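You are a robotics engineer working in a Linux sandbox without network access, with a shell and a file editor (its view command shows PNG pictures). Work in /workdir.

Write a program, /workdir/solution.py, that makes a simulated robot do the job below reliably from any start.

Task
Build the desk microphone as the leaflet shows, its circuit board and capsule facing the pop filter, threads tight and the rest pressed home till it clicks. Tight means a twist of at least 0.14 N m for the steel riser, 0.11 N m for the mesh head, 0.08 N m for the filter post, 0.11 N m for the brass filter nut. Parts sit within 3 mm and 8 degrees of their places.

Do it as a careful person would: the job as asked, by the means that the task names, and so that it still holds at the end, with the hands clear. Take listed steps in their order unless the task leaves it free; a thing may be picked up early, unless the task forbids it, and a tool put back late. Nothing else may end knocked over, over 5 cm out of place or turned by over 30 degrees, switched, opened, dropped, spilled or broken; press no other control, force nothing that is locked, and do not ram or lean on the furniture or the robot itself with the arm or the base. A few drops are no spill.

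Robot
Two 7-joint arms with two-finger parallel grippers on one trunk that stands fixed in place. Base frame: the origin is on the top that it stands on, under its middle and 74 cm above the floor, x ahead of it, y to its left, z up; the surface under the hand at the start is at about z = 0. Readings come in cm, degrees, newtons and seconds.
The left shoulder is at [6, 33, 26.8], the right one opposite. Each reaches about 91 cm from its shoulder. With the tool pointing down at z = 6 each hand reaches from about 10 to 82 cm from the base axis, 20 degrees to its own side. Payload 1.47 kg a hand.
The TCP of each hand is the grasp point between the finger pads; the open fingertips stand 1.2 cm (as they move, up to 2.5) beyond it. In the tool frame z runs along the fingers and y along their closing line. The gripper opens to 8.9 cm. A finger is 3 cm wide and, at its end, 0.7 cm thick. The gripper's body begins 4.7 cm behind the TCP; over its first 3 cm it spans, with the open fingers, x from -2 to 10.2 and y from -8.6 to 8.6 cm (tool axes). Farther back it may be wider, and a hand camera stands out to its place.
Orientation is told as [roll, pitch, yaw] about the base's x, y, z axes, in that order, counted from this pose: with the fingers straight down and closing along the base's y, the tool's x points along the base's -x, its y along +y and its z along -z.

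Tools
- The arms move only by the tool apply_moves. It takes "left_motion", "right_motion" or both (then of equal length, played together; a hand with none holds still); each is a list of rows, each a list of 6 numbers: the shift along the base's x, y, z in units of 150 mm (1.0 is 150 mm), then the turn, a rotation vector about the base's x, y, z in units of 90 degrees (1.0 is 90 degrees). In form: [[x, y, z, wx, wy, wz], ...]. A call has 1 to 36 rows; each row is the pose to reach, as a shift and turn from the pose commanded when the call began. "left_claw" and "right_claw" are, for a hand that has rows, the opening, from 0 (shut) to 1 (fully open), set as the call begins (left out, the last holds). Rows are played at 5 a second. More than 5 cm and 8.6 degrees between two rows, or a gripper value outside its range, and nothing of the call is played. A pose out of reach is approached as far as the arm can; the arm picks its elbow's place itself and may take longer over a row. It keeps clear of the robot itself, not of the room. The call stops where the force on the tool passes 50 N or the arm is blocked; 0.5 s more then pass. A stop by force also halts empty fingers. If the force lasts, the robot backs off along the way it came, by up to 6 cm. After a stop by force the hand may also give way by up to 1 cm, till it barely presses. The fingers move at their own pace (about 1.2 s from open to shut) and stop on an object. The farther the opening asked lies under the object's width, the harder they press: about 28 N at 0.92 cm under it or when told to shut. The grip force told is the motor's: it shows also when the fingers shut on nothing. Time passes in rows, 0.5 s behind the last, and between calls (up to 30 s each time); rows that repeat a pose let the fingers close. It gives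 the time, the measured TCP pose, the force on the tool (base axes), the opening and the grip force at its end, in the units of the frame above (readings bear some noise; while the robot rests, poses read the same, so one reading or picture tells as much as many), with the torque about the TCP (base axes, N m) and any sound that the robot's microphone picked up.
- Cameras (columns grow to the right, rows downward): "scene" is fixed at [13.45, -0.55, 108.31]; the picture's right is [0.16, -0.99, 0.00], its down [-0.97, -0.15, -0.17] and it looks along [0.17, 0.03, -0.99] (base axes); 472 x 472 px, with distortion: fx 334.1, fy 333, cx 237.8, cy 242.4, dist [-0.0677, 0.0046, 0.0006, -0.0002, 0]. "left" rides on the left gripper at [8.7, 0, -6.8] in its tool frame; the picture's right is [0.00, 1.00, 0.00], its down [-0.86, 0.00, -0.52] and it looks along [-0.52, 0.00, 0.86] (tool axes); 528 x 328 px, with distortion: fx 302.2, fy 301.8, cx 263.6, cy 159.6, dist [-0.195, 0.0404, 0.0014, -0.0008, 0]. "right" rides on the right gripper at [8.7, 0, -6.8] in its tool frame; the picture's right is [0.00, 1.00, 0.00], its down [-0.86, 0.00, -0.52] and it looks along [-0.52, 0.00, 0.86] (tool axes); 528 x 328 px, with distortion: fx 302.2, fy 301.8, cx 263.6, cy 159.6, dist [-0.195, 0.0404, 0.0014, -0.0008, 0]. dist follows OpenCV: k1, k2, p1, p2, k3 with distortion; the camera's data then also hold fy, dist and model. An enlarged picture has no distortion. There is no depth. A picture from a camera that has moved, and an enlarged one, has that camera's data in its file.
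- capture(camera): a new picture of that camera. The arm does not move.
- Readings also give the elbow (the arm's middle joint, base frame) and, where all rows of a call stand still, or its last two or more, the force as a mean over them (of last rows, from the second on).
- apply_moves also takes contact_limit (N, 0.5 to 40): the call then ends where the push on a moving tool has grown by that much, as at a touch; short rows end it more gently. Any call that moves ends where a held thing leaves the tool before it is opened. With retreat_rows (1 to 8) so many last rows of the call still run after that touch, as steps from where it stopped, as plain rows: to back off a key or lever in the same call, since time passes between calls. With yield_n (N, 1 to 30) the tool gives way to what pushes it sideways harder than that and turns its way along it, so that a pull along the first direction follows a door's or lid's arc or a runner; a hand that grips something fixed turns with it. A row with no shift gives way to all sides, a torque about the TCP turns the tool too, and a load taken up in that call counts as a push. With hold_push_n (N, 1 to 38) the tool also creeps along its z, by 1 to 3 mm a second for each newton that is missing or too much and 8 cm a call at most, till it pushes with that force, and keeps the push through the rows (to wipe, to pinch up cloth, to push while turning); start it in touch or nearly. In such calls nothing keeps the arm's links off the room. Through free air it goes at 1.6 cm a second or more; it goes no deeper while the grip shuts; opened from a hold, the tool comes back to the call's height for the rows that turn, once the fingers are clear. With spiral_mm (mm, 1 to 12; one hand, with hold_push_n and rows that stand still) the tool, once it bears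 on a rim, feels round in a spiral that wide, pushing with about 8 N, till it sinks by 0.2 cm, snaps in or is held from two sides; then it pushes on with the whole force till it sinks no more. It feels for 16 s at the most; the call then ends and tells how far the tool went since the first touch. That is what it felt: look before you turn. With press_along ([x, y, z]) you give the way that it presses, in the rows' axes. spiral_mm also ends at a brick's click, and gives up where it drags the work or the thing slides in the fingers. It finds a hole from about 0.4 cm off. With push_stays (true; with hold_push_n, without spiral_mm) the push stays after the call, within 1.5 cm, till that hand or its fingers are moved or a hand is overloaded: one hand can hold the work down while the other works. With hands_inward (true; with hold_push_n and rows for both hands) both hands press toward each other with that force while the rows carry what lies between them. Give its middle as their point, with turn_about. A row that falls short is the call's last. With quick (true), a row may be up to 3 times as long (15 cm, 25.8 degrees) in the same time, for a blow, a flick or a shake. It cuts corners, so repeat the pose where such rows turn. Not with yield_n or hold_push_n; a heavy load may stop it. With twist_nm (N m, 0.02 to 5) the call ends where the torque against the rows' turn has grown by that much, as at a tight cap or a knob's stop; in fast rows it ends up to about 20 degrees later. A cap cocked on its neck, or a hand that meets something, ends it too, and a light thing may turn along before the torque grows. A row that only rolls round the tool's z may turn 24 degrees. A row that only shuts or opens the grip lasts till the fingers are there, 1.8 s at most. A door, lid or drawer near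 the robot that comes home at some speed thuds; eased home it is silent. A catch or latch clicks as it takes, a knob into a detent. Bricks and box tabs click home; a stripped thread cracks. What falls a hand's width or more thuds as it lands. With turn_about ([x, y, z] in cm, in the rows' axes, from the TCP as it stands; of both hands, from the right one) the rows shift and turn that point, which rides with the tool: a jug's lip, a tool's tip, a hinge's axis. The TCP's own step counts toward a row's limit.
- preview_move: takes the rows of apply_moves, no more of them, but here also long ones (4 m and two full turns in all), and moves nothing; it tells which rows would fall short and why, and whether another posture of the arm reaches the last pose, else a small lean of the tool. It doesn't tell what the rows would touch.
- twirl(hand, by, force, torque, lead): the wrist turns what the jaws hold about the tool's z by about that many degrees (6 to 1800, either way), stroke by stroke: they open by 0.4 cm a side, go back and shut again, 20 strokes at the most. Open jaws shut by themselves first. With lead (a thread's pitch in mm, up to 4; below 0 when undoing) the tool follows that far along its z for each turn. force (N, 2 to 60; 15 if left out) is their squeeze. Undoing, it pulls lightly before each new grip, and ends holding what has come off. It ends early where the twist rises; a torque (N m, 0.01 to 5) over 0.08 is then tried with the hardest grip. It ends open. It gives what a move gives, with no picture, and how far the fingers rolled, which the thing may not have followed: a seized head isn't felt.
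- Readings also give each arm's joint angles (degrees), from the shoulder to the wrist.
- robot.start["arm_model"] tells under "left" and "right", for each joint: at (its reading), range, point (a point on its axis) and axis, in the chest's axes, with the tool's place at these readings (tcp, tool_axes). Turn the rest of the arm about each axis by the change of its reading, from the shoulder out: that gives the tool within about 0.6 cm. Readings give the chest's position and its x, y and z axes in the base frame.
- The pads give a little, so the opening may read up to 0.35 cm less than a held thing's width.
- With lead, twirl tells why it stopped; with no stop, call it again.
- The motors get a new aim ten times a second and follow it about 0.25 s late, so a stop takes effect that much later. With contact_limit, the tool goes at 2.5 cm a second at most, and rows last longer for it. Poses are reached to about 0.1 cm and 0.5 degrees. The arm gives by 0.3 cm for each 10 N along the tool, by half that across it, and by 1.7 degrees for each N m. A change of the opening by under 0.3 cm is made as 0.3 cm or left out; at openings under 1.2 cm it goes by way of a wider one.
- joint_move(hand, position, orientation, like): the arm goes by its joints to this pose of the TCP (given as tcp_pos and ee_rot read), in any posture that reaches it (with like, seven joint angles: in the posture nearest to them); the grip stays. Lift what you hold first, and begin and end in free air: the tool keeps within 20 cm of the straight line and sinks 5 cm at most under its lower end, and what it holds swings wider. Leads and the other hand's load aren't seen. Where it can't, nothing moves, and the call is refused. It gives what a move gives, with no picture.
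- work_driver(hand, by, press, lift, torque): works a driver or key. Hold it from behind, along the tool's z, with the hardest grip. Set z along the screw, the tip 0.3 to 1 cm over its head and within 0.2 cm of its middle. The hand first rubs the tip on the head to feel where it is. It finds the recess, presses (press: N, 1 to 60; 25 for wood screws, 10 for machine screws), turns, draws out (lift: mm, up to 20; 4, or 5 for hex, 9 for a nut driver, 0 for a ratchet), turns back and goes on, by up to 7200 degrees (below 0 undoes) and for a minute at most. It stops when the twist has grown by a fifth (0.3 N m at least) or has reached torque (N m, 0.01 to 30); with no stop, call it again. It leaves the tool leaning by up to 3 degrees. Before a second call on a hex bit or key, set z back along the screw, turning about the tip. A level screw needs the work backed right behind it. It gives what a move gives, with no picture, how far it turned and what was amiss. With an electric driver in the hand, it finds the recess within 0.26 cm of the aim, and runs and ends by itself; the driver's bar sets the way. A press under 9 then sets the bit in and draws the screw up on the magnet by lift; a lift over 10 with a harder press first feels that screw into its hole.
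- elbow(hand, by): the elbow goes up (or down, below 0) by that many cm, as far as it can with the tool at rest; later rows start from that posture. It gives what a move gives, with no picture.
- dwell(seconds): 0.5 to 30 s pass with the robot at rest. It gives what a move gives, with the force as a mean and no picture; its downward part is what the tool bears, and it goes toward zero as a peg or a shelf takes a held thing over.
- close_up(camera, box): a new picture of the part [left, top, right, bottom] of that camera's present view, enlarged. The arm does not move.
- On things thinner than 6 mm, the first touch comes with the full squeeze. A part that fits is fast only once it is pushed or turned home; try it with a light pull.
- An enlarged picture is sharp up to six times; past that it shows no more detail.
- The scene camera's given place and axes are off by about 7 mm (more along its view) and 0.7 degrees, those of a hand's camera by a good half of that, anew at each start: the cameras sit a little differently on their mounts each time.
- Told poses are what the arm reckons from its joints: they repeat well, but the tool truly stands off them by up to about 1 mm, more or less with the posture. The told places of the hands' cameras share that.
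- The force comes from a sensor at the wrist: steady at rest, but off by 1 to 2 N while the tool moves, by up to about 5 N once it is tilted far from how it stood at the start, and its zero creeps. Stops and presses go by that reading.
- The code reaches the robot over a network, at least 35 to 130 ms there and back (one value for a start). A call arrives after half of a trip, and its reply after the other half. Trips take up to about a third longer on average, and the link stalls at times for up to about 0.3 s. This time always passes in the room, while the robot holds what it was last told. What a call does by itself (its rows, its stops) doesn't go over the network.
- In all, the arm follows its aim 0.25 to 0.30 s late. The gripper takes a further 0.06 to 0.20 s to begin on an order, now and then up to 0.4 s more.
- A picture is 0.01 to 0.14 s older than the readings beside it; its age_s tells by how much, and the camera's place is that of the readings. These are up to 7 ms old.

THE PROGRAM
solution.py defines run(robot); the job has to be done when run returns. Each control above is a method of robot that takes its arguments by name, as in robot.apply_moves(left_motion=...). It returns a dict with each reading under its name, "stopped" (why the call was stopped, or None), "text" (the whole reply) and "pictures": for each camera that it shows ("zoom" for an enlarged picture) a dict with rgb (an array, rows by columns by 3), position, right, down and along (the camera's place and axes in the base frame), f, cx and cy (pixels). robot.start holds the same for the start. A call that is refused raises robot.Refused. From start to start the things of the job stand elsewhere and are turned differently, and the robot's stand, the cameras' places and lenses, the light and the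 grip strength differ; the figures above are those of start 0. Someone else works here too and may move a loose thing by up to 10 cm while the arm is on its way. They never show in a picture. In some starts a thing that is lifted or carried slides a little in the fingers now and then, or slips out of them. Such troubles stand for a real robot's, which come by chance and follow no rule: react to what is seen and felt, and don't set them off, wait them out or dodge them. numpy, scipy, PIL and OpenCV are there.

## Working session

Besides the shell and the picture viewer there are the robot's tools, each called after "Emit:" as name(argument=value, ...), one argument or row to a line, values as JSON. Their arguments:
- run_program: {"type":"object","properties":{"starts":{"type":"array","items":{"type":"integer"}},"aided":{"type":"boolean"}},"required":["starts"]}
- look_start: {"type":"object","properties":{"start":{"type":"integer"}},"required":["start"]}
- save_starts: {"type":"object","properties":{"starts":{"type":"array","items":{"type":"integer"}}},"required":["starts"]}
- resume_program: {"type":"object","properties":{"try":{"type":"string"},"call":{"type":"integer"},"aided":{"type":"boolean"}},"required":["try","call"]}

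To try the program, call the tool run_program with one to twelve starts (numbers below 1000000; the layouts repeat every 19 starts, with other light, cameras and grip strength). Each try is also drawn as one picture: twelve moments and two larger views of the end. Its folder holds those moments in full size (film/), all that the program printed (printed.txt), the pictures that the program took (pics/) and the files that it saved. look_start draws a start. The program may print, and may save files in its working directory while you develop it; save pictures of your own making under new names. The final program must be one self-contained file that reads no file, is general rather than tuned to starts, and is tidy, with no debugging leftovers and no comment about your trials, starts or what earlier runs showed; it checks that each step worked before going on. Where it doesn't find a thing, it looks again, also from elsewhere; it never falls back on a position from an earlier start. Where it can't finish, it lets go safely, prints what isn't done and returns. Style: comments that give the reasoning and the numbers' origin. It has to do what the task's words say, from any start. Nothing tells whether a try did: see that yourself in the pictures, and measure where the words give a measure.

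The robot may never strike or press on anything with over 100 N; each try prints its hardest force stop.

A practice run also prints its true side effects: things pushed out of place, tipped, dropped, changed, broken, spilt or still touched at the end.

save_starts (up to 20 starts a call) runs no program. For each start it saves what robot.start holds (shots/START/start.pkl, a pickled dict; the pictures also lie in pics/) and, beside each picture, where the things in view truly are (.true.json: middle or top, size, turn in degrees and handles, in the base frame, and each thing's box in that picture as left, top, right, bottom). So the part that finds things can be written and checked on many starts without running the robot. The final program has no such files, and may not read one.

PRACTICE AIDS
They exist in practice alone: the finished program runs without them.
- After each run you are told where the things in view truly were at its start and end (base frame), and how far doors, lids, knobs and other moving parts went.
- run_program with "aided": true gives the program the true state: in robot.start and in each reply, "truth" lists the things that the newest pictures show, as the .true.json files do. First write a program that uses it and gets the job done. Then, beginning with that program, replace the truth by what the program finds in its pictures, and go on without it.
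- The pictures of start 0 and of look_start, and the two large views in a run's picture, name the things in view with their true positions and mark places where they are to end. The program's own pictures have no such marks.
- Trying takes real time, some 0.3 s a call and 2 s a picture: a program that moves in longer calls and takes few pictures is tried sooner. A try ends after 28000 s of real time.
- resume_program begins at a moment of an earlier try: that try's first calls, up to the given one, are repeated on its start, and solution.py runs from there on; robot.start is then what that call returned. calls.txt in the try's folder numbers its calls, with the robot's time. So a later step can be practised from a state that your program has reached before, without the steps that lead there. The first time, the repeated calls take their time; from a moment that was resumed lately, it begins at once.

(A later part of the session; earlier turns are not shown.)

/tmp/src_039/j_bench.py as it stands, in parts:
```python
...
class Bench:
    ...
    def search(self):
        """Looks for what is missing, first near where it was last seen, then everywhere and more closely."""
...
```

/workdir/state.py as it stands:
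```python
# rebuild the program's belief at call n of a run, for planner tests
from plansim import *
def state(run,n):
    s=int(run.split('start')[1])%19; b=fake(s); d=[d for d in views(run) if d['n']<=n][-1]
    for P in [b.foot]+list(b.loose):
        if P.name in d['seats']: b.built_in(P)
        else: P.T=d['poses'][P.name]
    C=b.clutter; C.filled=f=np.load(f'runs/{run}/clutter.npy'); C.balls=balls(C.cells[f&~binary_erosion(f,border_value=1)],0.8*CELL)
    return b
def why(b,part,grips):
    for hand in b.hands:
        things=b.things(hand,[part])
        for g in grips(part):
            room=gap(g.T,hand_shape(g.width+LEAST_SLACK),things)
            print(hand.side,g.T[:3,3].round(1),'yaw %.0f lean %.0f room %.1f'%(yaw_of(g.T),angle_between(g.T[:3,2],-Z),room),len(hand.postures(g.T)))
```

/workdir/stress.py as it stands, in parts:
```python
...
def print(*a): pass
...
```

```bash
cd /workdir; awk '/^\[(56[0-9]|5[7-9][0-9]|6[0-6][0-9]) /' runs/039_start0/log.txt | grep -v "foot\|target" | cut -c1-150; grep -E "^\[(57[1-4]|59[1-4]|61[1-4]|63[0-3]) " runs/039_start0/detail.txt | cut -c1-150
```

```text
[568 959s]    confirm head True 4 1.05 [0.11 0.05 0.07] tilt 90.0/90
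[571 967s]    taken w 4.08 [0.08 0.02 0.1 ] tilt 90.0/90
[573 969s]    STOP stopped in row 7 (right hand): the held thing left the tool; the commanded pose is now the measured one put_down/carry
[574 971s] ## Setback: the head slipped out of the fingers.
[580 980s]    identify [35. -5.] None
[581 980s]    identify [43. -6.] head 0.93 [-0.05  0.08 -0.07] tilt 90.0/90
[581 980s] TAKE head right next_grips at [43.2 -6.   3. ] yaw -207 lean 30 w 4.06/5.86
[588 988s]    confirm head True 4 0.92 [-0.09  0.02  0.07] tilt 90.0/90
[591 996s]    taken w 4.04 [-0.16  0.02  0.05] tilt 90.2/90
[593 998s]    STOP stopped in row 8 (right hand): the held thing left the tool; the commanded pose is now the measured one put_down/carry
[594 1001s] ## Setback: the head slipped out of the fingers.
[600 1007s]    identify [ 44. -15.] head 0.96 [-0.11  0.07 -0.07] tilt 90.0/90
[601 1007s]    identify [35. -5.] None
[601 1007s] TAKE head right next_grips at [ 43.2 -13.5   2.9] yaw -85 lean 24 w 4.06/5.86
[608 1015s]    confirm head True 4 1.00 [ 0.06 -0.11  0.07] tilt 90.0/90
[611 1023s]    taken w 4.08 [ 0.07 -0.12  0.02] tilt 89.9/90
[613 1025s]    STOP stopped in row 7 (right hand): the held thing left the tool; the commanded pose is now the measured one put_down/carry
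[614 1028s] ## Setback: the head slipped out of the fingers.
[620 1036s]    identify [45. -4.] head 1.00 [-0.15  0.02 -0.07] tilt 90.0/90
[620 1036s] TAKE head right next_grips at [44.5 -4.7  3. ] yaw 82 lean 30 w 4.06/5.86
[627 1042s]    confirm head True 4 0.82 [0.01 0.13 0.07] tilt 90.0/90
[630 1051s]    taken w 4.0 [ 0.03  0.09 -0.06] tilt 90.0/90
[632 1052s]    STOP stopped in row 5 (right hand): the held thing left the tool; the commanded pose is now the measured one put_down/carry
[633 1054s] ## Setback: the head slipped out of the fingers.
[639 1062s]    identify [46. -2.] head 0.85 [-0.1   0.08 -0.07] tilt 90.0/90
[639 1062s] TAKE head right next_grips at [45.2 -3.8  3. ] yaw 82 lean 35 w 4.06/5.86
[646 1070s]    confirm head True 4 0.71 [-0.02  0.09  0.07] tilt 90.0/90
[649 1079s]    taken w 4.08 [-0.01  0.11 -0.02] tilt 90.0/90
[657 1099s]    put down ['[-0.1   0.   -0.05] tilt 0.0/0[23. -9.  3.]']
[657 1099s] TAKE head left next_grips at [23.  -9.   4.9] yaw -248 lean 0 w 4.00/5.80
[668 1115s]    confirm head True 4 0.98 [0.05 0.03 0.05] tilt 0.0/0
[571 967s] take a r 1 {'right_claw': 0.0} [48.87 -9.04  2.91] [ -0.1 -24.1  -4. ] F [ 0.4  0.  -0.4] tz 0.01 w 4.08 | [49.4, -9.1, 2.1] 85.0 90 
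[573 969s] carry a r 35 {} [48.86 -9.08 10.96] [  0.1 -14.9  -4.3] F [ 0.5  0.4 -0.3] tz 0.0 w 0.0 | [43.6, -6.3, 2.5] -139.0 104 stopped in row 7 (ri
[574 971s] carry d r 0 {'seconds': 1.5} [48.87 -9.08 10.95] [  0.1 -14.9  -4.4] F [ 0.3  0.2 -0.5] tz 0.0 w 0.0 | [42.5, -5.7, 2.1] -117.0 90 
[574 971s] ## Setback: the head slipped out of the fingers.
[591 996s] take a r 1 {'right_claw': 0.0} [43.12 -6.    3.04] [  0.2 -30.1 153.2] F [-0.2 -0.5  0. ] tz -0.03 w 4.04 | [42.5, -5.7, 2.0] -116.0 90 
[593 998s] carry a r 30 {} [43.11 -6.   16.07] [  0.  -25.6 153.1] F [-0.6 -0.5 -0.3] tz -0.02 w 2.96 | [43.4, -13.0, 2.2] -171.0 94 stopped in row 8 
[594 1001s] carry d r 0 {'seconds': 1.5} [43.12 -5.97 16.09] [  0.  -25.6 153.1] F [-0.4 -0.6 -0.1] tz -0.03 w 0.0 | [43.4, -14.2, 2.1] -175.0 90 
[594 1001s] ## Setback: the head slipped out of the fingers.
[611 1023s] take a r 1 {'right_claw': 0.0} [ 43.31 -13.61   2.99] [  0.1 -24.1 -85.1] F [-0.1 -0.5 -0.1] tz 0.03 w 4.08 | [43.4, -14.2, 2.1] -175.0 90
[613 1025s] carry a r 34 {} [ 43.35 -13.55  10.95] [ -0.4 -15.1 -85.1] F [ 0.  -0.5 -0.5] tz 0.02 w 0.0 | [44.8, -3.9, 2.1] 172.0 90 stopped in row 7 
[614 1028s] carry d r 0 {'seconds': 1.5} [ 43.33 -13.53  10.96] [ -0.3 -15.  -85. ] F [ 0.   0.  -0.5] tz 0.01 w 0.0 | [44.8, -3.9, 2.1] 172.0 90 
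[614 1028s] ## Setback: the head slipped out of the fingers.
[630 1051s] take a r 1 {'right_claw': 0.0} [44.7  -4.68  2.99] [  0.  -30.1  82.2] F [-0.1  0.3 -0.2] tz 0.01 w 4.0 | [44.8, -3.8, 2.0] 172.0 90 
[632 1052s] carry a r 34 {} [44.62 -4.74 10.93] [ -0.3 -30.1  82.2] F [ 0.1  0.1 -0.4] tz 0.02 w 1.44 | [45.4, -3.0, 2.1] -8.0 90 stopped in row 5 (ri
[633 1054s] carry d r 0 {'seconds': 1.5} [44.62 -4.75 10.9 ] [ -0.3 -30.2  82.2] F [ 0.4  0.  -0.6] tz 0.04 w 0.0 | [45.4, -3.0, 2.1] -8.0 90 
[633 1054s] ## Setback: the head slipped out of the fingers.
```

```bash
cd /workdir && cat > slips.py <<'E'
import re,sys,glob,collections
C=collections.defaultdict(lambda:[0,0]); S=collections.defaultdict(list)
for f in sorted(sum([glob.glob(f'runs/{r}_*/log.txt') for r in sys.argv[1:]],[])):
    key=None
    for l in open(f):
        m=re.search(r'TAKE (\w+) (\w+) (\w+) .* lean (\d+)',l)
        if m: key=(m[1],m[3][0],int(m[4]))
        if 'taken w' in l: C[key][0]+=1
        m=re.search(r'stopped in row (\d+).*left the tool.* (\S+)$',l)
        if m: row=m[1]
        if 'slipped out' in l: C[key][1]+=1; S[f[5:-8]].append(f'{key[0]}/{key[2]}@{row}')
for k in sorted(C): print(k,C[k],end='; ')
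print()
for k in sorted(S,key=lambda k:int(k.split('start')[1])): print(k,*S[k])
E
python3 slips.py 033 034 035 036 037 039; ls -d runs/03[3-9]_* | sed 's/runs\///; s/_start/ /' | awk '{a[$2]=a[$2]" "$1} END {for (k in a) print k":"a[k]}' | sort -n | tr '\n' ';'
```

```text
('board', 'n', 0) [34, 0]; ('board', 's', 0) [3, 0]; ('board', 's', 20) [2, 0]; ('capsule', 'n', 0) [29, 1]; ('capsule', 'n', 33) [7, 0]; ('capsule', 'n', 35) [22, 0]; ('capsule', 's', 0) [9, 2]; ('capsule', 's', 20) [1, 0]; ('capsule', 's', 35) [1, 0]; ('deck', 'n', 0) [31, 3]; ('deck', 's', 0) [2, 0]; ('deck', 's', 20) [5, 0]; ('filter', 'n', 0) [56, 0]; ('filter', 's', 0) [6, 0]; ('filter', 's', 20) [10, 0]; ('filter', 's', 35) [2, 0]; ('frame', 'n', 0) [33, 0]; ('frame', 'n', 24) [31, 0]; ('frame', 'n', 30) [3, 0]; ('frame', 's', 0) [2, 0]; ('frame', 's', 20) [6, 0]; ('head', 'n', 0) [27, 0]; ('head', 'n', 24) [9, 3]; ('head', 'n', 30) [5, 2]; ('head', 'n', 35) [22, 2]; ('head', 's', 0) [4, 0]; ('head', 's', 20) [7, 0]; ('mount', 'n', 0) [34, 0]; ('mount', 's', 0) [1, 0]; ('mount', 's', 20) [5, 0]; ('nut', 'n', 0) [58, 3]; ('nut', 's', 0) [4, 0]; ('nut', 's', 20) [2, 0]; ('post', 'n', 0) [61, 2]; ('post', 'n', 28) [1, 0]; ('post', 's', 0) [5, 0]; ('ring', 'n', 0) [29, 2]; ('ring', 's', 0) [2, 1]; ('ring', 's', 20) [5, 0]; ('ring', 's', 35) [3, 0]; ('riser', 'n', 0) [36, 2]; ('riser', 'n', 24) [34, 3]; ('riser', 'n', 30) [3, 0]; ('riser', 'n', 35) [4, 1]; ('riser', 's', 0) [9, 0]; ('riser', 's', 20) [5, 0]; ('riser', 's', 40) [1, 0]; ('sleeve', 'n', 0) [34, 2]; ('sleeve', 'n', 35) [1, 0]; ('sleeve', 's', 0) [3, 0]; ('sleeve', 's', 20) [3, 0]; 
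033_start0 capsule/0@8
039_start0 riser/0@10 riser/24@19 deck/0@10 head/24@7 head/30@8 head/24@7 head/30@5
039_start1 riser/35@10 capsule/0@15
033_start2 riser/0@28
035_start2 nut/0@5 head/35@4
033_start4 deck/0@6
037_start4 sleeve/0@12
033_start8 ring/0@14
034_start12 nut/0@15
037_start12 capsule/0@7
039_start12 post/0@6
037_start13 ring/0@19
037_start14 riser/24@28 sleeve/0@18 riser/24@27
039_start14 deck/0@9
034_start15 nut/0@15
037_start15 ring/0@26
039_start15 head/35@33
037_start17 head/24@25 post/0@12
0: 033 039;1: 033 034 035 036 038 039;2: 033 034 035 036 039;3: 033 034 035 036 037;4: 033 037;5: 033 034 039;6: 033 039;7: 033 039;8: 033 034 035 036;9: 033 035 036 037 038 039;10: 033 037;11: 033 037;12: 034 037 039;13: 034 037 038 039;14: 034 035 036 037 039;15: 034 037 039;16: 034 035 036 037;17: 034 035 036 037;18: 034 037 038 039;
```

```bash
cd /workdir && cat > solution.py <<'E'
import numpy as np
def show(tag,r,robot):
    t=[t for t in robot.capture(camera='right')['truth'] if 'head' in t['name']]
    print(tag,r['time_s'],r['right_tcp_pos'],r['right_width'],r['right_gripper_force'],r['right_contact_force'],t and (t[0]['centre'],t[0]['yaw'],t[0]['tilt']),r['stopped'])
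def run(robot):
    show('start',robot.start,robot)
    robot.close_up(camera='right',box=[160,190,370,328])
    for k in range(6):
        r=robot.apply_moves(right_motion=[[0,0,0.5/15,0,0,0]])
        show('up',r,robot)
    robot.close_up(camera='right',box=[160,190,370,328])
    for k in range(3):
        show('dwell',robot.dwell(seconds=2),robot)
    for k in range(2):
        r=robot.apply_moves(right_motion=[[0,0,3/15,0,0,0],[0,0,6/15,0,0,0],[0,0,6/15,0,0,0]])
        show('fast',r,robot)
E
```

```text
(no output)
```

Emit:
resume_program(
  try="039_start0",
  call=571,
  aided=true,
)

```text
start 0: the program ran to its end; ended at 983 s after 25 calls; force stops 0; side effects: dm head is still touched; picture: runs/041_start0/film.png
truly, at the start (base frame, cm): cast microphone foot middle [40.1, 6.7, 1.4], turned 8.0 degrees; circuit board middle [22.9, 11.4, 2.0], turned -117.0 degrees; blue body sleeve middle [34.0, 32.1, 2.5], turned -63.0 degrees; red trim ring middle [11.4, -12.9, 0.3], turned 95.0 degrees; pop filter middle [39.6, -26.0, 3.9], turned 148.0 degrees; steel riser middle [20.9, 6.2, 1.1], turned 6.0 degrees; shock mount middle [35.5, 41.6, 1.3], turned 99.0 degrees; microphone frame middle [18.6, -2.4, 2.0], turned 58.0 degrees; copper capsule deck middle [27.2, -18.5, 1.4], turned -92.0 degrees; gold capsule middle [52.7, -20.6, 0.7], turned -24.0 degrees; mesh head middle [49.5, -9.1, 2.1], turned 176.0 degrees; filter post middle [57.5, -6.2, 7.2], turned -81.0 degrees; brass filter nut middle [35.0, -5.5, 0.7], turned -67.0 degrees; leaflet middle [65.6, 23.6, 13.3], turned -84.0 degrees; solder station heat knob middle [63.0, -49.1, 2.8], turned to 0.0 degrees (shut 0.0, open 270.0)
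truly, at the end (base frame, cm): cast microphone foot middle [40.1, 6.7, 1.4], turned 8.0 degrees; circuit board middle [38.3, 5.5, 11.8], turned -172.0 degrees; blue body sleeve middle [38.3, 5.4, 11.8], turned 45.0 degrees; red trim ring middle [38.3, 5.5, 14.9], turned 103.0 degrees; pop filter middle [39.6, -26.0, 3.9], turned 148.0 degrees; steel riser middle [38.3, 5.5, 4.1], turned -33.0 degrees; shock mount middle [38.3, 5.5, 6.9], turned 107.0 degrees; copper capsule deck middle [38.3, 5.5, 15.3], turned -71.0 degrees; gold capsule middle [38.3, 5.5, 17.8], turned -173.0 degrees; mesh head middle [50.3, -9.1, 14.3], turned 169.0 degrees; filter post middle [57.5, -6.2, 7.2], turned -81.0 degrees; brass filter nut middle [35.0, -5.5, 0.7], turned -67.0 degrees; leaflet middle [65.6, 23.6, 13.3], turned -84.0 degrees
truly, parts that move: solder station heat knob turns from 0 (shut) to 270 (open) degrees: 0 at the start, 0 to 0 on the way, 0 at the end
start 966.8 [48.85, -9.05, 2.92] 4.08 27.2 [0.4, 0.0, -0.4] ([49.4, -9.1, 2.1], 85.0, 90) None
up 967.8 [48.84, -9.07, 3.41] 4.08 27.4 [0.4, 0.0, -0.7] ([49.4, -9.1, 2.5], 83.0, 90) None
up 968.7 [48.84, -9.07, 3.92] 4.08 28.2 [0.4, 0.1, -0.9] ([49.4, -9.1, 3.0], 81.0, 90) None
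up 969.6 [48.84, -9.05, 4.4] 4.08 28.1 [0.4, 0.2, -1.1] ([49.4, -9.1, 3.5], 83.0, 90) None
up 970.5 [48.88, -9.05, 4.9] 4.08 28.0 [0.6, 0.3, -1.1] ([49.4, -9.1, 4.0], 83.0, 90) None
up 971.4 [48.85, -9.04, 5.45] 4.08 28.0 [0.3, 0.1, -0.9] ([49.4, -9.1, 4.6], 85.0, 90) None
up 972.3 [48.83, -9.02, 5.93] 4.08 28.3 [0.3, 0.0, -0.9] ([49.4, -9.1, 5.1], 82.0, 90) None
dwell 975.0 [48.86, -9.03, 5.93] 4.08 28.0 [0.4, 0.2, -1.2] ([49.4, -9.1, 5.1], 83.0, 90) None
dwell 977.7 [48.85, -9.03, 5.93] 4.08 28.0 [0.2, 0.3, -1.3] ([49.4, -9.1, 5.1], 83.0, 90) None
dwell 980.3 [48.85, -9.03, 5.93] 4.08 27.9 [0.5, 0.2, -1.2] ([49.4, -9.1, 5.1], 84.0, 90) None
fast 981.6 [48.88, -9.01, 11.91] 4.08 27.9 [0.6, 0.3, -1.2] ([50.4, -9.2, 8.3], 169.0, 170) None
fast 982.9 [48.85, -8.96, 17.94] 4.08 27.7 [0.6, 0.2, -1.1] ([50.3, -9.1, 14.3], 169.0, 170) None
```

```bash
cd /workdir && cat > solution.py <<'E'
import numpy as np
def show(tag,r,robot):
    t=[t for t in robot.capture(camera='right')['truth'] if 'head' in t['name']]
    print(tag,r['time_s'],r['right_tcp_pos'][2],r['right_width'],r['right_gripper_force'],t and (t[0]['centre'],t[0]['yaw'],t[0]['tilt']),r['stopped'])
def run(robot):
    robot.close_up(camera='right',box=[160,190,370,328])
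    for k in range(8):
        r=robot.apply_moves(right_motion=[[0,0,0.5*j/15,0,0,0] for j in (1,2,3)])
        show('up',r,robot)
    robot.close_up(camera='right',box=[160,190,370,328])
    for k in range(2):
        r=robot.apply_moves(right_motion=[[0,0,3/15,0,0,0],[0,0,6/15,0,0,0],[0,0,6/15,0,0,0]])
        show('fast',r,robot)
E
```

```text
(no output)
```

Emit:
resume_program(
  try="039_start0",
  call=571,
  aided=true,
)

```text
start 0: the program ran to its end; ended at 980 s after 22 calls; force stops 0; side effects: dm head is still touched; picture: runs/042_start0/film.png
truly, at the start (base frame, cm): cast microphone foot middle [40.1, 6.7, 1.4], turned 8.0 degrees; circuit board middle [22.9, 11.4, 2.0], turned -117.0 degrees; blue body sleeve middle [34.0, 32.1, 2.5], turned -63.0 degrees; red trim ring middle [11.4, -12.9, 0.3], turned 95.0 degrees; pop filter middle [39.6, -26.0, 3.9], turned 148.0 degrees; steel riser middle [20.9, 6.2, 1.1], turned 6.0 degrees; shock mount middle [35.5, 41.6, 1.3], turned 99.0 degrees; microphone frame middle [18.6, -2.4, 2.0], turned 58.0 degrees; copper capsule deck middle [27.2, -18.5, 1.4], turned -92.0 degrees; gold capsule middle [52.7, -20.6, 0.7], turned -24.0 degrees; mesh head middle [49.5, -9.1, 2.1], turned 176.0 degrees; filter post middle [57.5, -6.2, 7.2], turned -81.0 degrees; brass filter nut middle [35.0, -5.5, 0.7], turned -67.0 degrees; leaflet middle [65.6, 23.6, 13.3], turned -84.0 degrees; solder station heat knob middle [63.0, -49.1, 2.8], turned to 0.0 degrees (shut 0.0, open 270.0)
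truly, at the end (base frame, cm): cast microphone foot middle [40.1, 6.7, 1.4], turned 8.0 degrees; blue body sleeve middle [38.3, 5.4, 11.8], turned 45.0 degrees; red trim ring middle [38.3, 5.5, 14.9], turned 103.0 degrees; pop filter middle [39.6, -26.0, 3.9], turned 148.0 degrees; steel riser middle [38.3, 5.5, 4.1], turned -33.0 degrees; shock mount middle [38.3, 5.5, 6.9], turned 107.0 degrees; copper capsule deck middle [38.3, 5.5, 15.3], turned -71.0 degrees; gold capsule middle [38.3, 5.5, 17.8], turned -173.0 degrees; mesh head middle [49.4, -9.1, 26.1], turned 85.0 degrees; filter post middle [57.5, -6.2, 7.2], turned -81.0 degrees; brass filter nut middle [35.0, -5.5, 0.7], turned -67.0 degrees; leaflet middle [65.6, 23.6, 13.3], turned -84.0 degrees
truly, parts that move: solder station heat knob turns from 0 (shut) to 270 (open) degrees: 0 at the start, 0 to 0 on the way, 0 at the end
up 968.1 4.44 4.08 28.2 ([49.4, -9.1, 3.6], 84.0, 90) None
up 969.4 5.86 4.08 28.0 ([49.4, -9.0, 5.0], 83.0, 90) None
up 970.7 7.43 4.08 28.3 ([49.4, -9.1, 6.6], 84.0, 90) None
up 972.0 8.92 4.08 27.8 ([49.5, -9.1, 8.1], 83.0, 90) None
up 973.3 10.43 4.08 27.5 ([49.5, -9.1, 9.6], 83.0, 90) None
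up 974.6 11.98 4.08 27.8 ([49.4, -9.1, 11.1], 84.0, 90) None
up 976.0 13.45 4.08 27.5 ([49.4, -9.1, 12.6], 86.0, 90) None
up 977.3 14.92 4.08 28.0 ([49.5, -9.1, 14.0], 86.0, 90) None
fast 978.7 20.96 4.08 28.1 ([49.4, -9.1, 20.1], 85.0, 90) None
fast 980.0 26.97 4.08 28.1 ([49.4, -9.1, 26.1], 85.0, 90) None
```

```bash
cd /workdir && cat > solution.py <<'E'
import numpy as np
def show(tag,r,robot):
    t=[t for t in robot.capture(camera='right')['truth'] if 'head' in t['name']]
    print(tag,r['time_s'],r['right_tcp_pos'][2],r['right_width'],t and (t[0]['centre'],t[0]['tilt']),r['stopped'])
    return r['right_width']>3
def run(robot):
    robot.dwell(seconds=3.3)
    for k in range(8):
        if not show('up',robot.apply_moves(right_motion=[[0,0,z/15,0,0,0] for z in (1,2,5,8,8)]),robot): break
        if not show('down',robot.apply_moves(right_motion=[[0,0,-z/15,0,0,0] for z in (3,6,7,7.9,7.9)]),robot): break
E
```

```text
(no output)
```

Emit:
resume_program(
  try="039_start0",
  call=571,
  aided=true,
)

```text
start 0: the program ran to its end; ended at 998 s after 33 calls; force stops 0; side effects: dm head is still touched; picture: runs/043_start0/film.png
truly, at the start (base frame, cm): cast microphone foot middle [40.1, 6.7, 1.4], turned 8.0 degrees; circuit board middle [22.9, 11.4, 2.0], turned -117.0 degrees; blue body sleeve middle [34.0, 32.1, 2.5], turned -63.0 degrees; red trim ring middle [11.4, -12.9, 0.3], turned 95.0 degrees; pop filter middle [39.6, -26.0, 3.9], turned 148.0 degrees; steel riser middle [20.9, 6.2, 1.1], turned 6.0 degrees; shock mount middle [35.5, 41.6, 1.3], turned 99.0 degrees; microphone frame middle [18.6, -2.4, 2.0], turned 58.0 degrees; copper capsule deck middle [27.2, -18.5, 1.4], turned -92.0 degrees; gold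 capsule middle [52.7, -20.6, 0.7], turned -24.0 degrees; mesh head middle [49.5, -9.1, 2.1], turned 176.0 degrees; filter post middle [57.5, -6.2, 7.2], turned -81.0 degrees; brass filter nut middle [35.0, -5.5, 0.7], turned -67.0 degrees; leaflet middle [65.6, 23.6, 13.3], turned -84.0 degrees; solder station heat knob middle [63.0, -49.1, 2.8], turned to 0.0 degrees (shut 0.0, open 270.0)
truly, at the end (base frame, cm): cast microphone foot middle [40.1, 6.7, 1.4], turned 8.0 degrees; blue body sleeve middle [38.3, 5.4, 11.8], turned 45.0 degrees; red trim ring middle [38.3, 5.5, 14.9], turned 103.0 degrees; pop filter middle [39.6, -26.0, 3.9], turned 148.0 degrees; steel riser middle [38.3, 5.5, 4.1], turned -33.0 degrees; shock mount middle [38.3, 5.5, 6.9], turned 107.0 degrees; copper capsule deck middle [38.3, 5.5, 15.3], turned -71.0 degrees; gold capsule middle [38.3, 5.5, 17.8], turned -173.0 degrees; mesh head middle [49.4, -9.0, 2.9], turned 91.0 degrees; filter post middle [57.5, -6.2, 7.2], turned -81.0 degrees; brass filter nut middle [35.0, -5.5, 0.7], turned -67.0 degrees; leaflet middle [65.6, 23.6, 13.3], turned -84.0 degrees; solder station heat knob middle [63.0, -49.1, 2.8], turned to 0.0 degrees (shut 0.0, open 270.0)
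truly, parts that move: solder station heat knob turns from 0 (shut) to 270 (open) degrees: 0 at the start, 0 to 0 on the way, 0 at the end
up 972.3 10.93 4.08 ([49.4, -9.1, 10.1], 90) None
down 974.0 3.04 4.08 ([49.5, -9.1, 2.2], 90) None
up 975.7 11.08 4.08 ([49.4, -9.1, 10.2], 90) None
down 977.4 3.14 4.08 ([49.4, -9.1, 2.3], 90) None
up 979.1 11.12 4.08 ([49.5, -9.1, 10.3], 90) None
down 980.8 3.22 4.08 ([49.5, -9.1, 2.4], 90) None
up 982.5 11.24 4.08 ([49.4, -9.0, 10.4], 90) None
down 984.2 3.31 4.08 ([49.5, -9.1, 2.5], 90) None
up 985.9 11.34 4.08 ([49.5, -9.1, 10.5], 90) None
down 987.6 3.39 4.08 ([49.4, -9.1, 2.5], 90) None
up 989.3 11.45 4.08 ([49.4, -9.1, 10.6], 90) None
down 991.0 3.53 4.08 ([49.5, -9.1, 2.7], 90) None
up 992.7 11.56 4.08 ([49.4, -9.1, 10.7], 90) None
down 994.4 3.61 4.08 ([49.4, -9.1, 2.7], 90) None
up 996.1 11.59 4.08 ([49.4, -9.0, 10.8], 90) None
down 997.8 3.7 4.08 ([49.4, -9.0, 2.9], 90) None
```

```bash
cd /workdir; cat src/f_find.py; sed -n 1,124p src/d_view.py; sed -n 150,190p src/d_view.py
```

```text
# ======================================================================================
# Telling the parts from the bench, and from each other.
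# ======================================================================================
BENCH_TINT = np.array([-0.42, -0.19])   # the blue mat's log(R/B) and log(G/B) under white light


def tint_of(rgb, blur):
    logs = np.log(cv2.GaussianBlur(rgb.astype(np.float32), (0, 0), blur) + 6)
    return logs[..., :2] - logs[..., 2:]


def colour_cast(view):
    """By how much this camera and the light shift all colours; the mat fills most of a wide picture."""
    tint = tint_of(view.rgb, 3)[view.rgb[..., 2] > 60]
    return np.median(tint[tint[:, 0] < np.percentile(tint[:, 0], 10) + 0.2], 0) - BENCH_TINT


class Colours:
    """What a picture's pixels show, at about the given number of pixels per cm."""

    def __init__(self, view, cast, scale, shrink=1.0):
        self.shrink = shrink
        rgb, blocked = (cv2.resize(a, None, fx=shrink, fy=shrink, interpolation=cv2.INTER_AREA)
                        for a in (view.rgb, view.blocked.astype(np.uint8)))
        tint = tint_of(rgb, 0.8) - cast
        strength, hue = np.linalg.norm(tint, axis=2), np.degrees(np.arctan2(tint[..., 1], tint[..., 0])) % 360
        vivid = (strength > 0.35) & (blocked == 0)
        self.hues = {'red': vivid & ((hue < 16) | (hue > 320)), 'orange': vivid & (hue > 14) & (hue < 35),
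                     'yellow': vivid & (hue > 33) & (hue < 65), 'green': vivid & (hue > 80) & (hue < 175),
                     'blue': vivid & (hue > 195) & (hue < 230) & (strength > 0.72)}
        # The bench is a wide stretch that is blue and without edges. Shade keeps its tint.
        off = np.linalg.norm(tint - BENCH_TINT, axis=2)
        light = np.log(cv2.GaussianBlur(rgb.astype(np.float32).mean(2), (0, 0), 1.0) + 10)
        smooth = np.hypot(cv2.Sobel(light, -1, 1, 0), cv2.Sobel(light, -1, 0, 1)) / 8 < 0.04
        plain = ((off < 0.24) & smooth & (blocked == 0)).astype(np.uint8)
        _, labels, stats, _ = cv2.connectedComponentsWithStats(plain, connectivity=4)
        wide = stats[:, cv2.CC_STAT_AREA] > 14 * scale ** 2      # more than fits inside the ring
        wide[0] = False
        self.bench = wide[labels] | ((cv2.dilate(wide[labels].astype(np.uint8), disc(1)) > 0) & (off < 0.24))
        # Evidence of a thing, from -1 to 1. Sharp shadows and mirrored blue say next to nothing.
        usual = np.median(light[self.bench]) if self.bench.any() else 0
        self.pale = (light > usual - 0.1) & ~(self.bench | self.hues['yellow'] | self.hues['orange'])     # paper: 0.35 over
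        sure = np.maximum((off - 0.12) / 0.15, (light - usual - 0.2) / 0.15)
        shade = np.clip((usual - light - 0.15) / 0.5, 0, 0.7)
        self.evidence = np.where(self.bench, shade - 1, np.clip(sure, 0.25, 1)).astype(np.float32) * (blocked == 0)

    def place(self, patches):
        return [(patch + 0.5) * self.shrink - 0.5 for patch in patches]

    def suits(self, name, mask):
        """Whether the pixels under the mask have the colours of that part."""
        shares = {hue: where[mask].mean() for hue, where in self.hues.items()}
        hue, least = HUES.get(name, (None, 0))
        foreign = sum(share for other, share in shares.items() if other not in (hue, 'blue'))     # steel mirrors blue
        return shares.get(hue, 0) >= least and foreign < (0.25 if hue is None else 0.35 + shares[hue])


def stencil(patches, shape, rim):
    """1 inside a shape and -0.5 in a rim around it: a thing must fill it and end with it."""
    inside = paint(patches, shape)
    return (1.5 * inside - 0.5 * cv2.dilate(inside, disc(rim))).astype(np.float32)


def guesses(part, view, colours, at, spread):
    """Poses within spread of the point at whose outlines match the picture best."""
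    scale = view.scale(at) * colours.shrink
    rim, slack = max(2, round(0.35 * scale)), int(spread * scale) + 1
    border = int(part.size * scale * 1.5) + slack + rim
    evidence = cv2.copyMakeBorder(colours.evidence, *[border] * 4, cv2.BORDER_CONSTANT, value=0)
    found = []
    for k, rest in enumerate(part.rests):
        upright = abs(rest[2, 2]) > 0.999
        span = PERIOD.get(part.name, 360 * (part.name in ROLLS)) if upright else 360
        for yaw in np.arange(0, span or 1, 10 if part.size > 9 else 15):
            R = rot(Z, yaw) @ rest
            rise = part.centre(part.resting(R, at))[2]
            below = view.at_height(view.project(at), rise) * [1, 1, 0] + Z * at[2]
            T = part.resting(R, below)
            patches = colours.place(view.outline(part.solids, T))
            low = np.floor(np.vstack(patches).min(0)).astype(int) - rim - 1
            size = np.ceil(np.vstack(patches).max(0)).astype(int) + rim + 2 - low
            (left, top), (right, bottom) = low + border - slack, low + size + border + slack
            if min(left, top) < 0 or right > evidence.shape[1] or bottom > evidence.shape[0]:
                continue
            shape = stencil([patch - low for patch in patches], size[::-1], rim)
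            _, merit, _, best = cv2.minMaxLoc(cv2.matchTemplate(evidence[top:bottom, left:right], shape, cv2.TM_CCORR))
            middle = part.centre(T)
            move = view.at_height(view.project(middle) + (np.array(best) - slack) / colours.shrink, middle[2]) - middle
            found.append((merit, merit / np.abs(shape).sum(), k, yaw, shifted(T, move)))
    found.sort(key=lambda guess: -guess[0])
    kept = []
    for merit, share, k, yaw, T in found:
        if share > 0.25 and merit > 0.7 * found[0][0] and len(kept) < 8 \
                and all(k != k2 or abs(wrap(yaw - yaw2)) > 25 for k2, yaw2, _ in kept) \
                and sum(k == k2 for k2, _, _ in kept) < 4:
            kept.append((k, yaw, T))
    return [T for _, _, T in kept]


def edges_of(solids, view, others=()):
    """What fit_edges needs to draw a shape for this view, with a point for every five pixels."""
    return view, lambda T: visible_edges(solids, T, view.eye, max(0.08, 5 / view.scale(T[:3, 3])), others)


def on_bench(part, T):
    """The ways in which a resting part can differ from the pose T."""
    lying = abs(T[2, 2]) < 0.999
    turns = [15 * Z * (lying or part.name in ROLLS), 15 * T[:3, 2] * (lying and part.name == 'frame')]
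    return freedom([X, Y], turns)


def recognise(parts, view, cast, at, spread, expected=None):
    """The (merit, part, pose) of every reading of what this picture shows near the point at."""
    def covered(part, T):
        return paint(colours.place(view.outline(part.solids, T)), colours.bench.shape)

    readings = []
    shrink = min(1.0, (7 if min(part.size for part in parts) < 16 else 3) / view.scale(at))
    colours = Colours(view, cast, view.scale(at) * shrink, shrink)
    for part in parts:
        tries = [T for T in guesses(part, view, colours, at, spread) if colours.suits(part.name, covered(part, T) > 0)]
        for T in tries + [part.T] * (part is expected):
            sight = edges_of(part.solids, view)
            T = settle(sight, T, (X, Y), 0.7, Z, 20 * (part.name in ROLLS or abs(T[2, 2]) < 0.999))
            T, support = fit_edges([sight], T, on_bench(part, T))
            inside = covered(part, T)
            rim = cv2.dilate(inside, disc(3)) > cv2.dilate(inside, disc(1))
            if inside.any() and rim.any():
                contrast = (colours.evidence[inside > 0].mean() - colours.evidence[rim].mean()) / 2
                readings.append((support + contrast, part, T))
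    return sorted(readings, key=lambda reading: -reading[0])


# ======================================================================================
# Pictures, and fitting a known shape to the edges in them.
# ======================================================================================
WIDTH, HEIGHT = 528, 328    # px, of every picture from a hand's camera


class View:
    """A picture with the pose of its camera (x to the right, y down, z along the view)."""

    def __init__(self, picture, camera):
        self.rgb = picture['rgb']
        self.camera, self.eye = camera, camera[:3, 3]
        self.focal = np.array([picture['f'], picture.get('fy', picture['f'])], float)
        self.centre = np.array([picture['cx'], picture['cy']], float)
        self.dist = np.array(picture.get('dist', np.zeros(5)), float)
        # The root evens out the grain, so that an edge counts alike in light and shade.
        self.tone = np.sqrt(cv2.GaussianBlur(self.rgb.astype(np.float32), (0, 0), 1.0) + 4)
        self.blocked = np.zeros((HEIGHT, WIDTH), bool)      # where the hand hides the room
        self.fields = {}

    def project(self, points):
        q = (np.asarray(points, float) - self.eye) @ self.camera[:3, :3]
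        xy = q[..., :2] / np.maximum(q[..., 2:], 0.5)
        if self.dist.any():
            k1, k2, p1, p2, _ = self.dist
            x, y = xy[..., 0], xy[..., 1]
            r2 = np.minimum(x * x + y * y, 2.0)     # the lens model ends just outside the picture
            grow = 1 + k1 * r2 + k2 * r2 * r2 + 2 * p1 * y + 2 * p2 * x
            xy = np.stack([x * grow + p2 * r2, y * grow + p1 * r2], -1)
        return xy * self.focal + self.centre

    def at_height(self, pixel, z):
        """The point at height z that this pixel shows."""
        flat = ((np.asarray(pixel, float) - self.centre) / self.focal).reshape(1, 1, 2)
        ray = self.camera[:3, :3] @ [*cv2.undistortPoints(flat, np.eye(3), self.dist).ravel(), 1]
        return self.eye + ray * (z - self.eye[2]) / min(ray[2], -0.05)

    def scale(self, point):
        """Pixels per cm at that point."""
        return self.focal[0] / max((point - self.eye) @ self.camera[:3, 2], 1.0)

    def shows(self, pixels, margin=3):
        """Which pixels lie in the picture, and not behind the hand."""
        inside = ((pixels >= margin) & (pixels < [WIDTH - 1 - margin, HEIGHT - 1 - margin])).all(-1)
        at = np.clip(pixels + 0.5, 0, [WIDTH - 1, HEIGHT - 1]).astype(int)
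        return inside & ~self.blocked[at[..., 1], at[..., 0]]

    def outline(self, solids, T):
        """The convex patches that a shape at the pose T covers in the picture."""
        patches = []
        for solid, S in placed(solids, T):
            pieces = apply(S, solid.pieces)
            patches += list(self.project(pieces[((pieces - self.eye) @ self.camera[:3, 2]).min(1) > 0.5]))
        return patches

    def cover(self, solids, T, grow=0):
        mask = paint(self.outline(solids, T), (HEIGHT, WIDTH))
        return (cv2.dilate(mask, disc(grow)) if grow else mask) > 0

    def normals(self, points, ways):
        """The pixels of edge points, and the directions across their edges."""
        pixels = self.project(points)
        return pixels, unit(self.project(points + 0.01 * ways) - pixels)[:, ::-1] * [1, -1]

    def nearest_edges(self, pixels, across, reach):
        """For each point: how far across its edge the best edge of the picture lies, and how clear it is."""
        steps = np.arange(-reach - 1, reach + 1.01, 0.5)
        lines = pixels[:, None] + across[:, None] * steps[:, None]
        profile = 0
        for aside in (-2, 0, 2):    # the mean along the edge calms the grain
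            at = (lines + aside * (across[:, ::-1] * [1, -1])[:, None]).astype(np.float32)
            profile = profile + cv2.remap(self.tone, at, None, cv2.INTER_LINEAR, None, cv2.BORDER_REPLICATE) / 3
        slope = np.linalg.norm(profile[:, 2:] - profile[:, :-2], axis=2)
        before, here, after, steps = slope[:, :-2], slope[:, 1:-1], slope[:, 2:], steps[2:-2]
        merit = (here >= before) * (here >= after) * here / (here + FAINT) * np.exp(-(steps / reach) ** 2)
        best = np.arange(len(merit)), merit.argmax(1)
        a, b, c = before[best], here[best], after[best]
        offset = steps[best[1]] + 0.5 * np.clip(0.5 * (a - c) / (a - 2 * b + c - 1e-9), -1, 1)
        return offset, b * b / (b * b + FAINT ** 2) * (merit[best] > 0)

    def edge_field(self, blur):
        """The edges' directions as complex numbers of twice their angle, up to 1 long. Texture and
        grain point all ways and so cancel out; an edge counts the same whichever side is the brighter."""
        if blur not in self.fields:
            soft = cv2.GaussianBlur(self.tone, (0, 0), 0.8)
            du, dv = cv2.Sobel(soft, -1, 1, 0) / 8, cv2.Sobel(soft, -1, 0, 1) / 8
            field = np.dstack([(du * du - dv * dv).sum(2), 2 * (du * dv).sum(2)])
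            field /= (du * du + dv * dv).sum(2)[..., None] + (0.6 * FAINT) ** 2
            crest = cv2.Canny((du * 1000).astype(np.int16), (dv * 1000).astype(np.int16), 30, 50, L2gradient=True)
            field[self.blocked | (crest == 0)] = 0
            field = cv2.GaussianBlur(field, (0, 0), blur) * np.float32(2.3 * blur)     # 1 again on a clean edge
            field /= np.maximum(np.linalg.norm(field, axis=2, keepdims=True), 1)
            field = cv2.copyMakeBorder(field, 1, 1, 1, 1, cv2.BORDER_CONSTANT, value=0)
            self.fields[blur] = field.view(np.complex64)[..., 0]
        return self.fields[blur]

    def support(self, pixels, across, blur):
        """How well the picture bears out an edge at each of these points, from -1 to 1."""
        u, v = np.moveaxis(np.clip(pixels + 1.5, 0, [WIDTH + 1, HEIGHT + 1]).astype(np.int16), -1, 0)
        return (self.edge_field(blur)[v, u] * (across[..., 0] - 1j * across[..., 1]).astype(np.complex64) ** 2).real


FAINT = 0.25    # a slope of View.tone per pixel, some three times that of the grain


def disc(radius):
    return cv2.getStructuringElement(cv2.MORPH_ELLIPSE, (2 * int(radius) + 1,) * 2)


def paint(patches, shape):
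    mask = np.zeros(shape, np.uint8)
    for patch in patches:
        corners = np.clip(patch * 8, -2e5, 2e5).astype(np.int32)
        cv2.fillConvexPoly(mask, cv2.convexHull(corners), 1, cv2.LINE_8, 3)
    return mask


def freedom(shifts=(), turns=(), shift=0.01, turn=0.1, lever=(0, 0, 0)):
    """How unsure a pose is, as a covariance: by shift (cm) and turn (degrees) in all ways, and more along
    or about the given vectors, whose lengths tell by how much. The lever leads from the turns' pivot to the pose."""
    ways = [np.r_[v, 0, 0, 0] for v in shifts] + [np.r_[np.cross(np.radians(v), lever), v] for v in turns]
    return np.diag([shift ** 2] * 3 + [turn ** 2] * 3) + sum(np.outer(v, v) for v in ways)




def fit_edges(sights, T, unsure, reach=0.15):
    """Moves the pose T so that a shape's edges fall on those in the pictures.

    sights: (view, edges) pairs, where edges(T) gives the points and directions to be seen.
    reach: how far off (cm) the edges may be at first. Returns the pose, and how well the
    pictures bear out its edges (0 for a wrong pose, 0.5 to 1 for a right one).
    """
    stiffness, moved, support = np.linalg.inv(unsure), np.zeros(6), []
    for k, reach in enumerate(np.minimum(reach, [1, 0.12, 0.08, 0.06, 0.04, 0.04])):
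        if k % 3 == 0:
            drawn, drawn_at = [edges(T) for _, edges in sights], inv(T)
        rows, misses, weights, support = [], [], [], []
        for (view, _), (points, ways) in zip(sights, drawn):
            points, ways = apply(T @ drawn_at, points), ways @ (T @ drawn_at)[:3, :3].T
            seen = view.shows(view.project(points))
            if seen.sum() < 8:
                continue
            points, (pixels, across) = points[seen], view.normals(points[seen], ways[seen])
            scale = view.scale(points.mean(0))
            near = max(reach * scale, 2.0)
            offset, clear = view.nearest_edges(pixels, across, near)
            clear *= np.clip(view.support(pixels + across * offset[:, None], across, 1.0), 0, 1)
            support.append(view.support(pixels, across, 1.0))
            pull = np.stack([((view.project(points + 0.01 * e) - pixels) * across).sum(1) for e in np.eye(3)], 1) * 100
            rows.append(np.c_[pull, np.radians(np.cross(points - T[:3, 3], pull))] / scale)
            misses.append(offset / scale)
            # The errors of a picture's points go together; they count as 20 readings of 0.02 cm each.
            weights.append(clear / (1 + (offset / (0.4 * near)) ** 2) * 20 / len(points) / max(0.02, reach / 3) ** 2)
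        if not rows:
            return T, 0.0
        J, miss, weight = np.vstack(rows), np.concatenate(misses), np.concatenate(weights)
        step = np.linalg.solve(J.T @ (J * weight[:, None]) + stiffness, J.T @ (weight * miss) - stiffness @ moved)
        moved += step
        T = pose(T[:3, 3] + step[:3], rot(step[3:]) @ T[:3, :3])
    return T, float(np.concatenate(support).mean())
```

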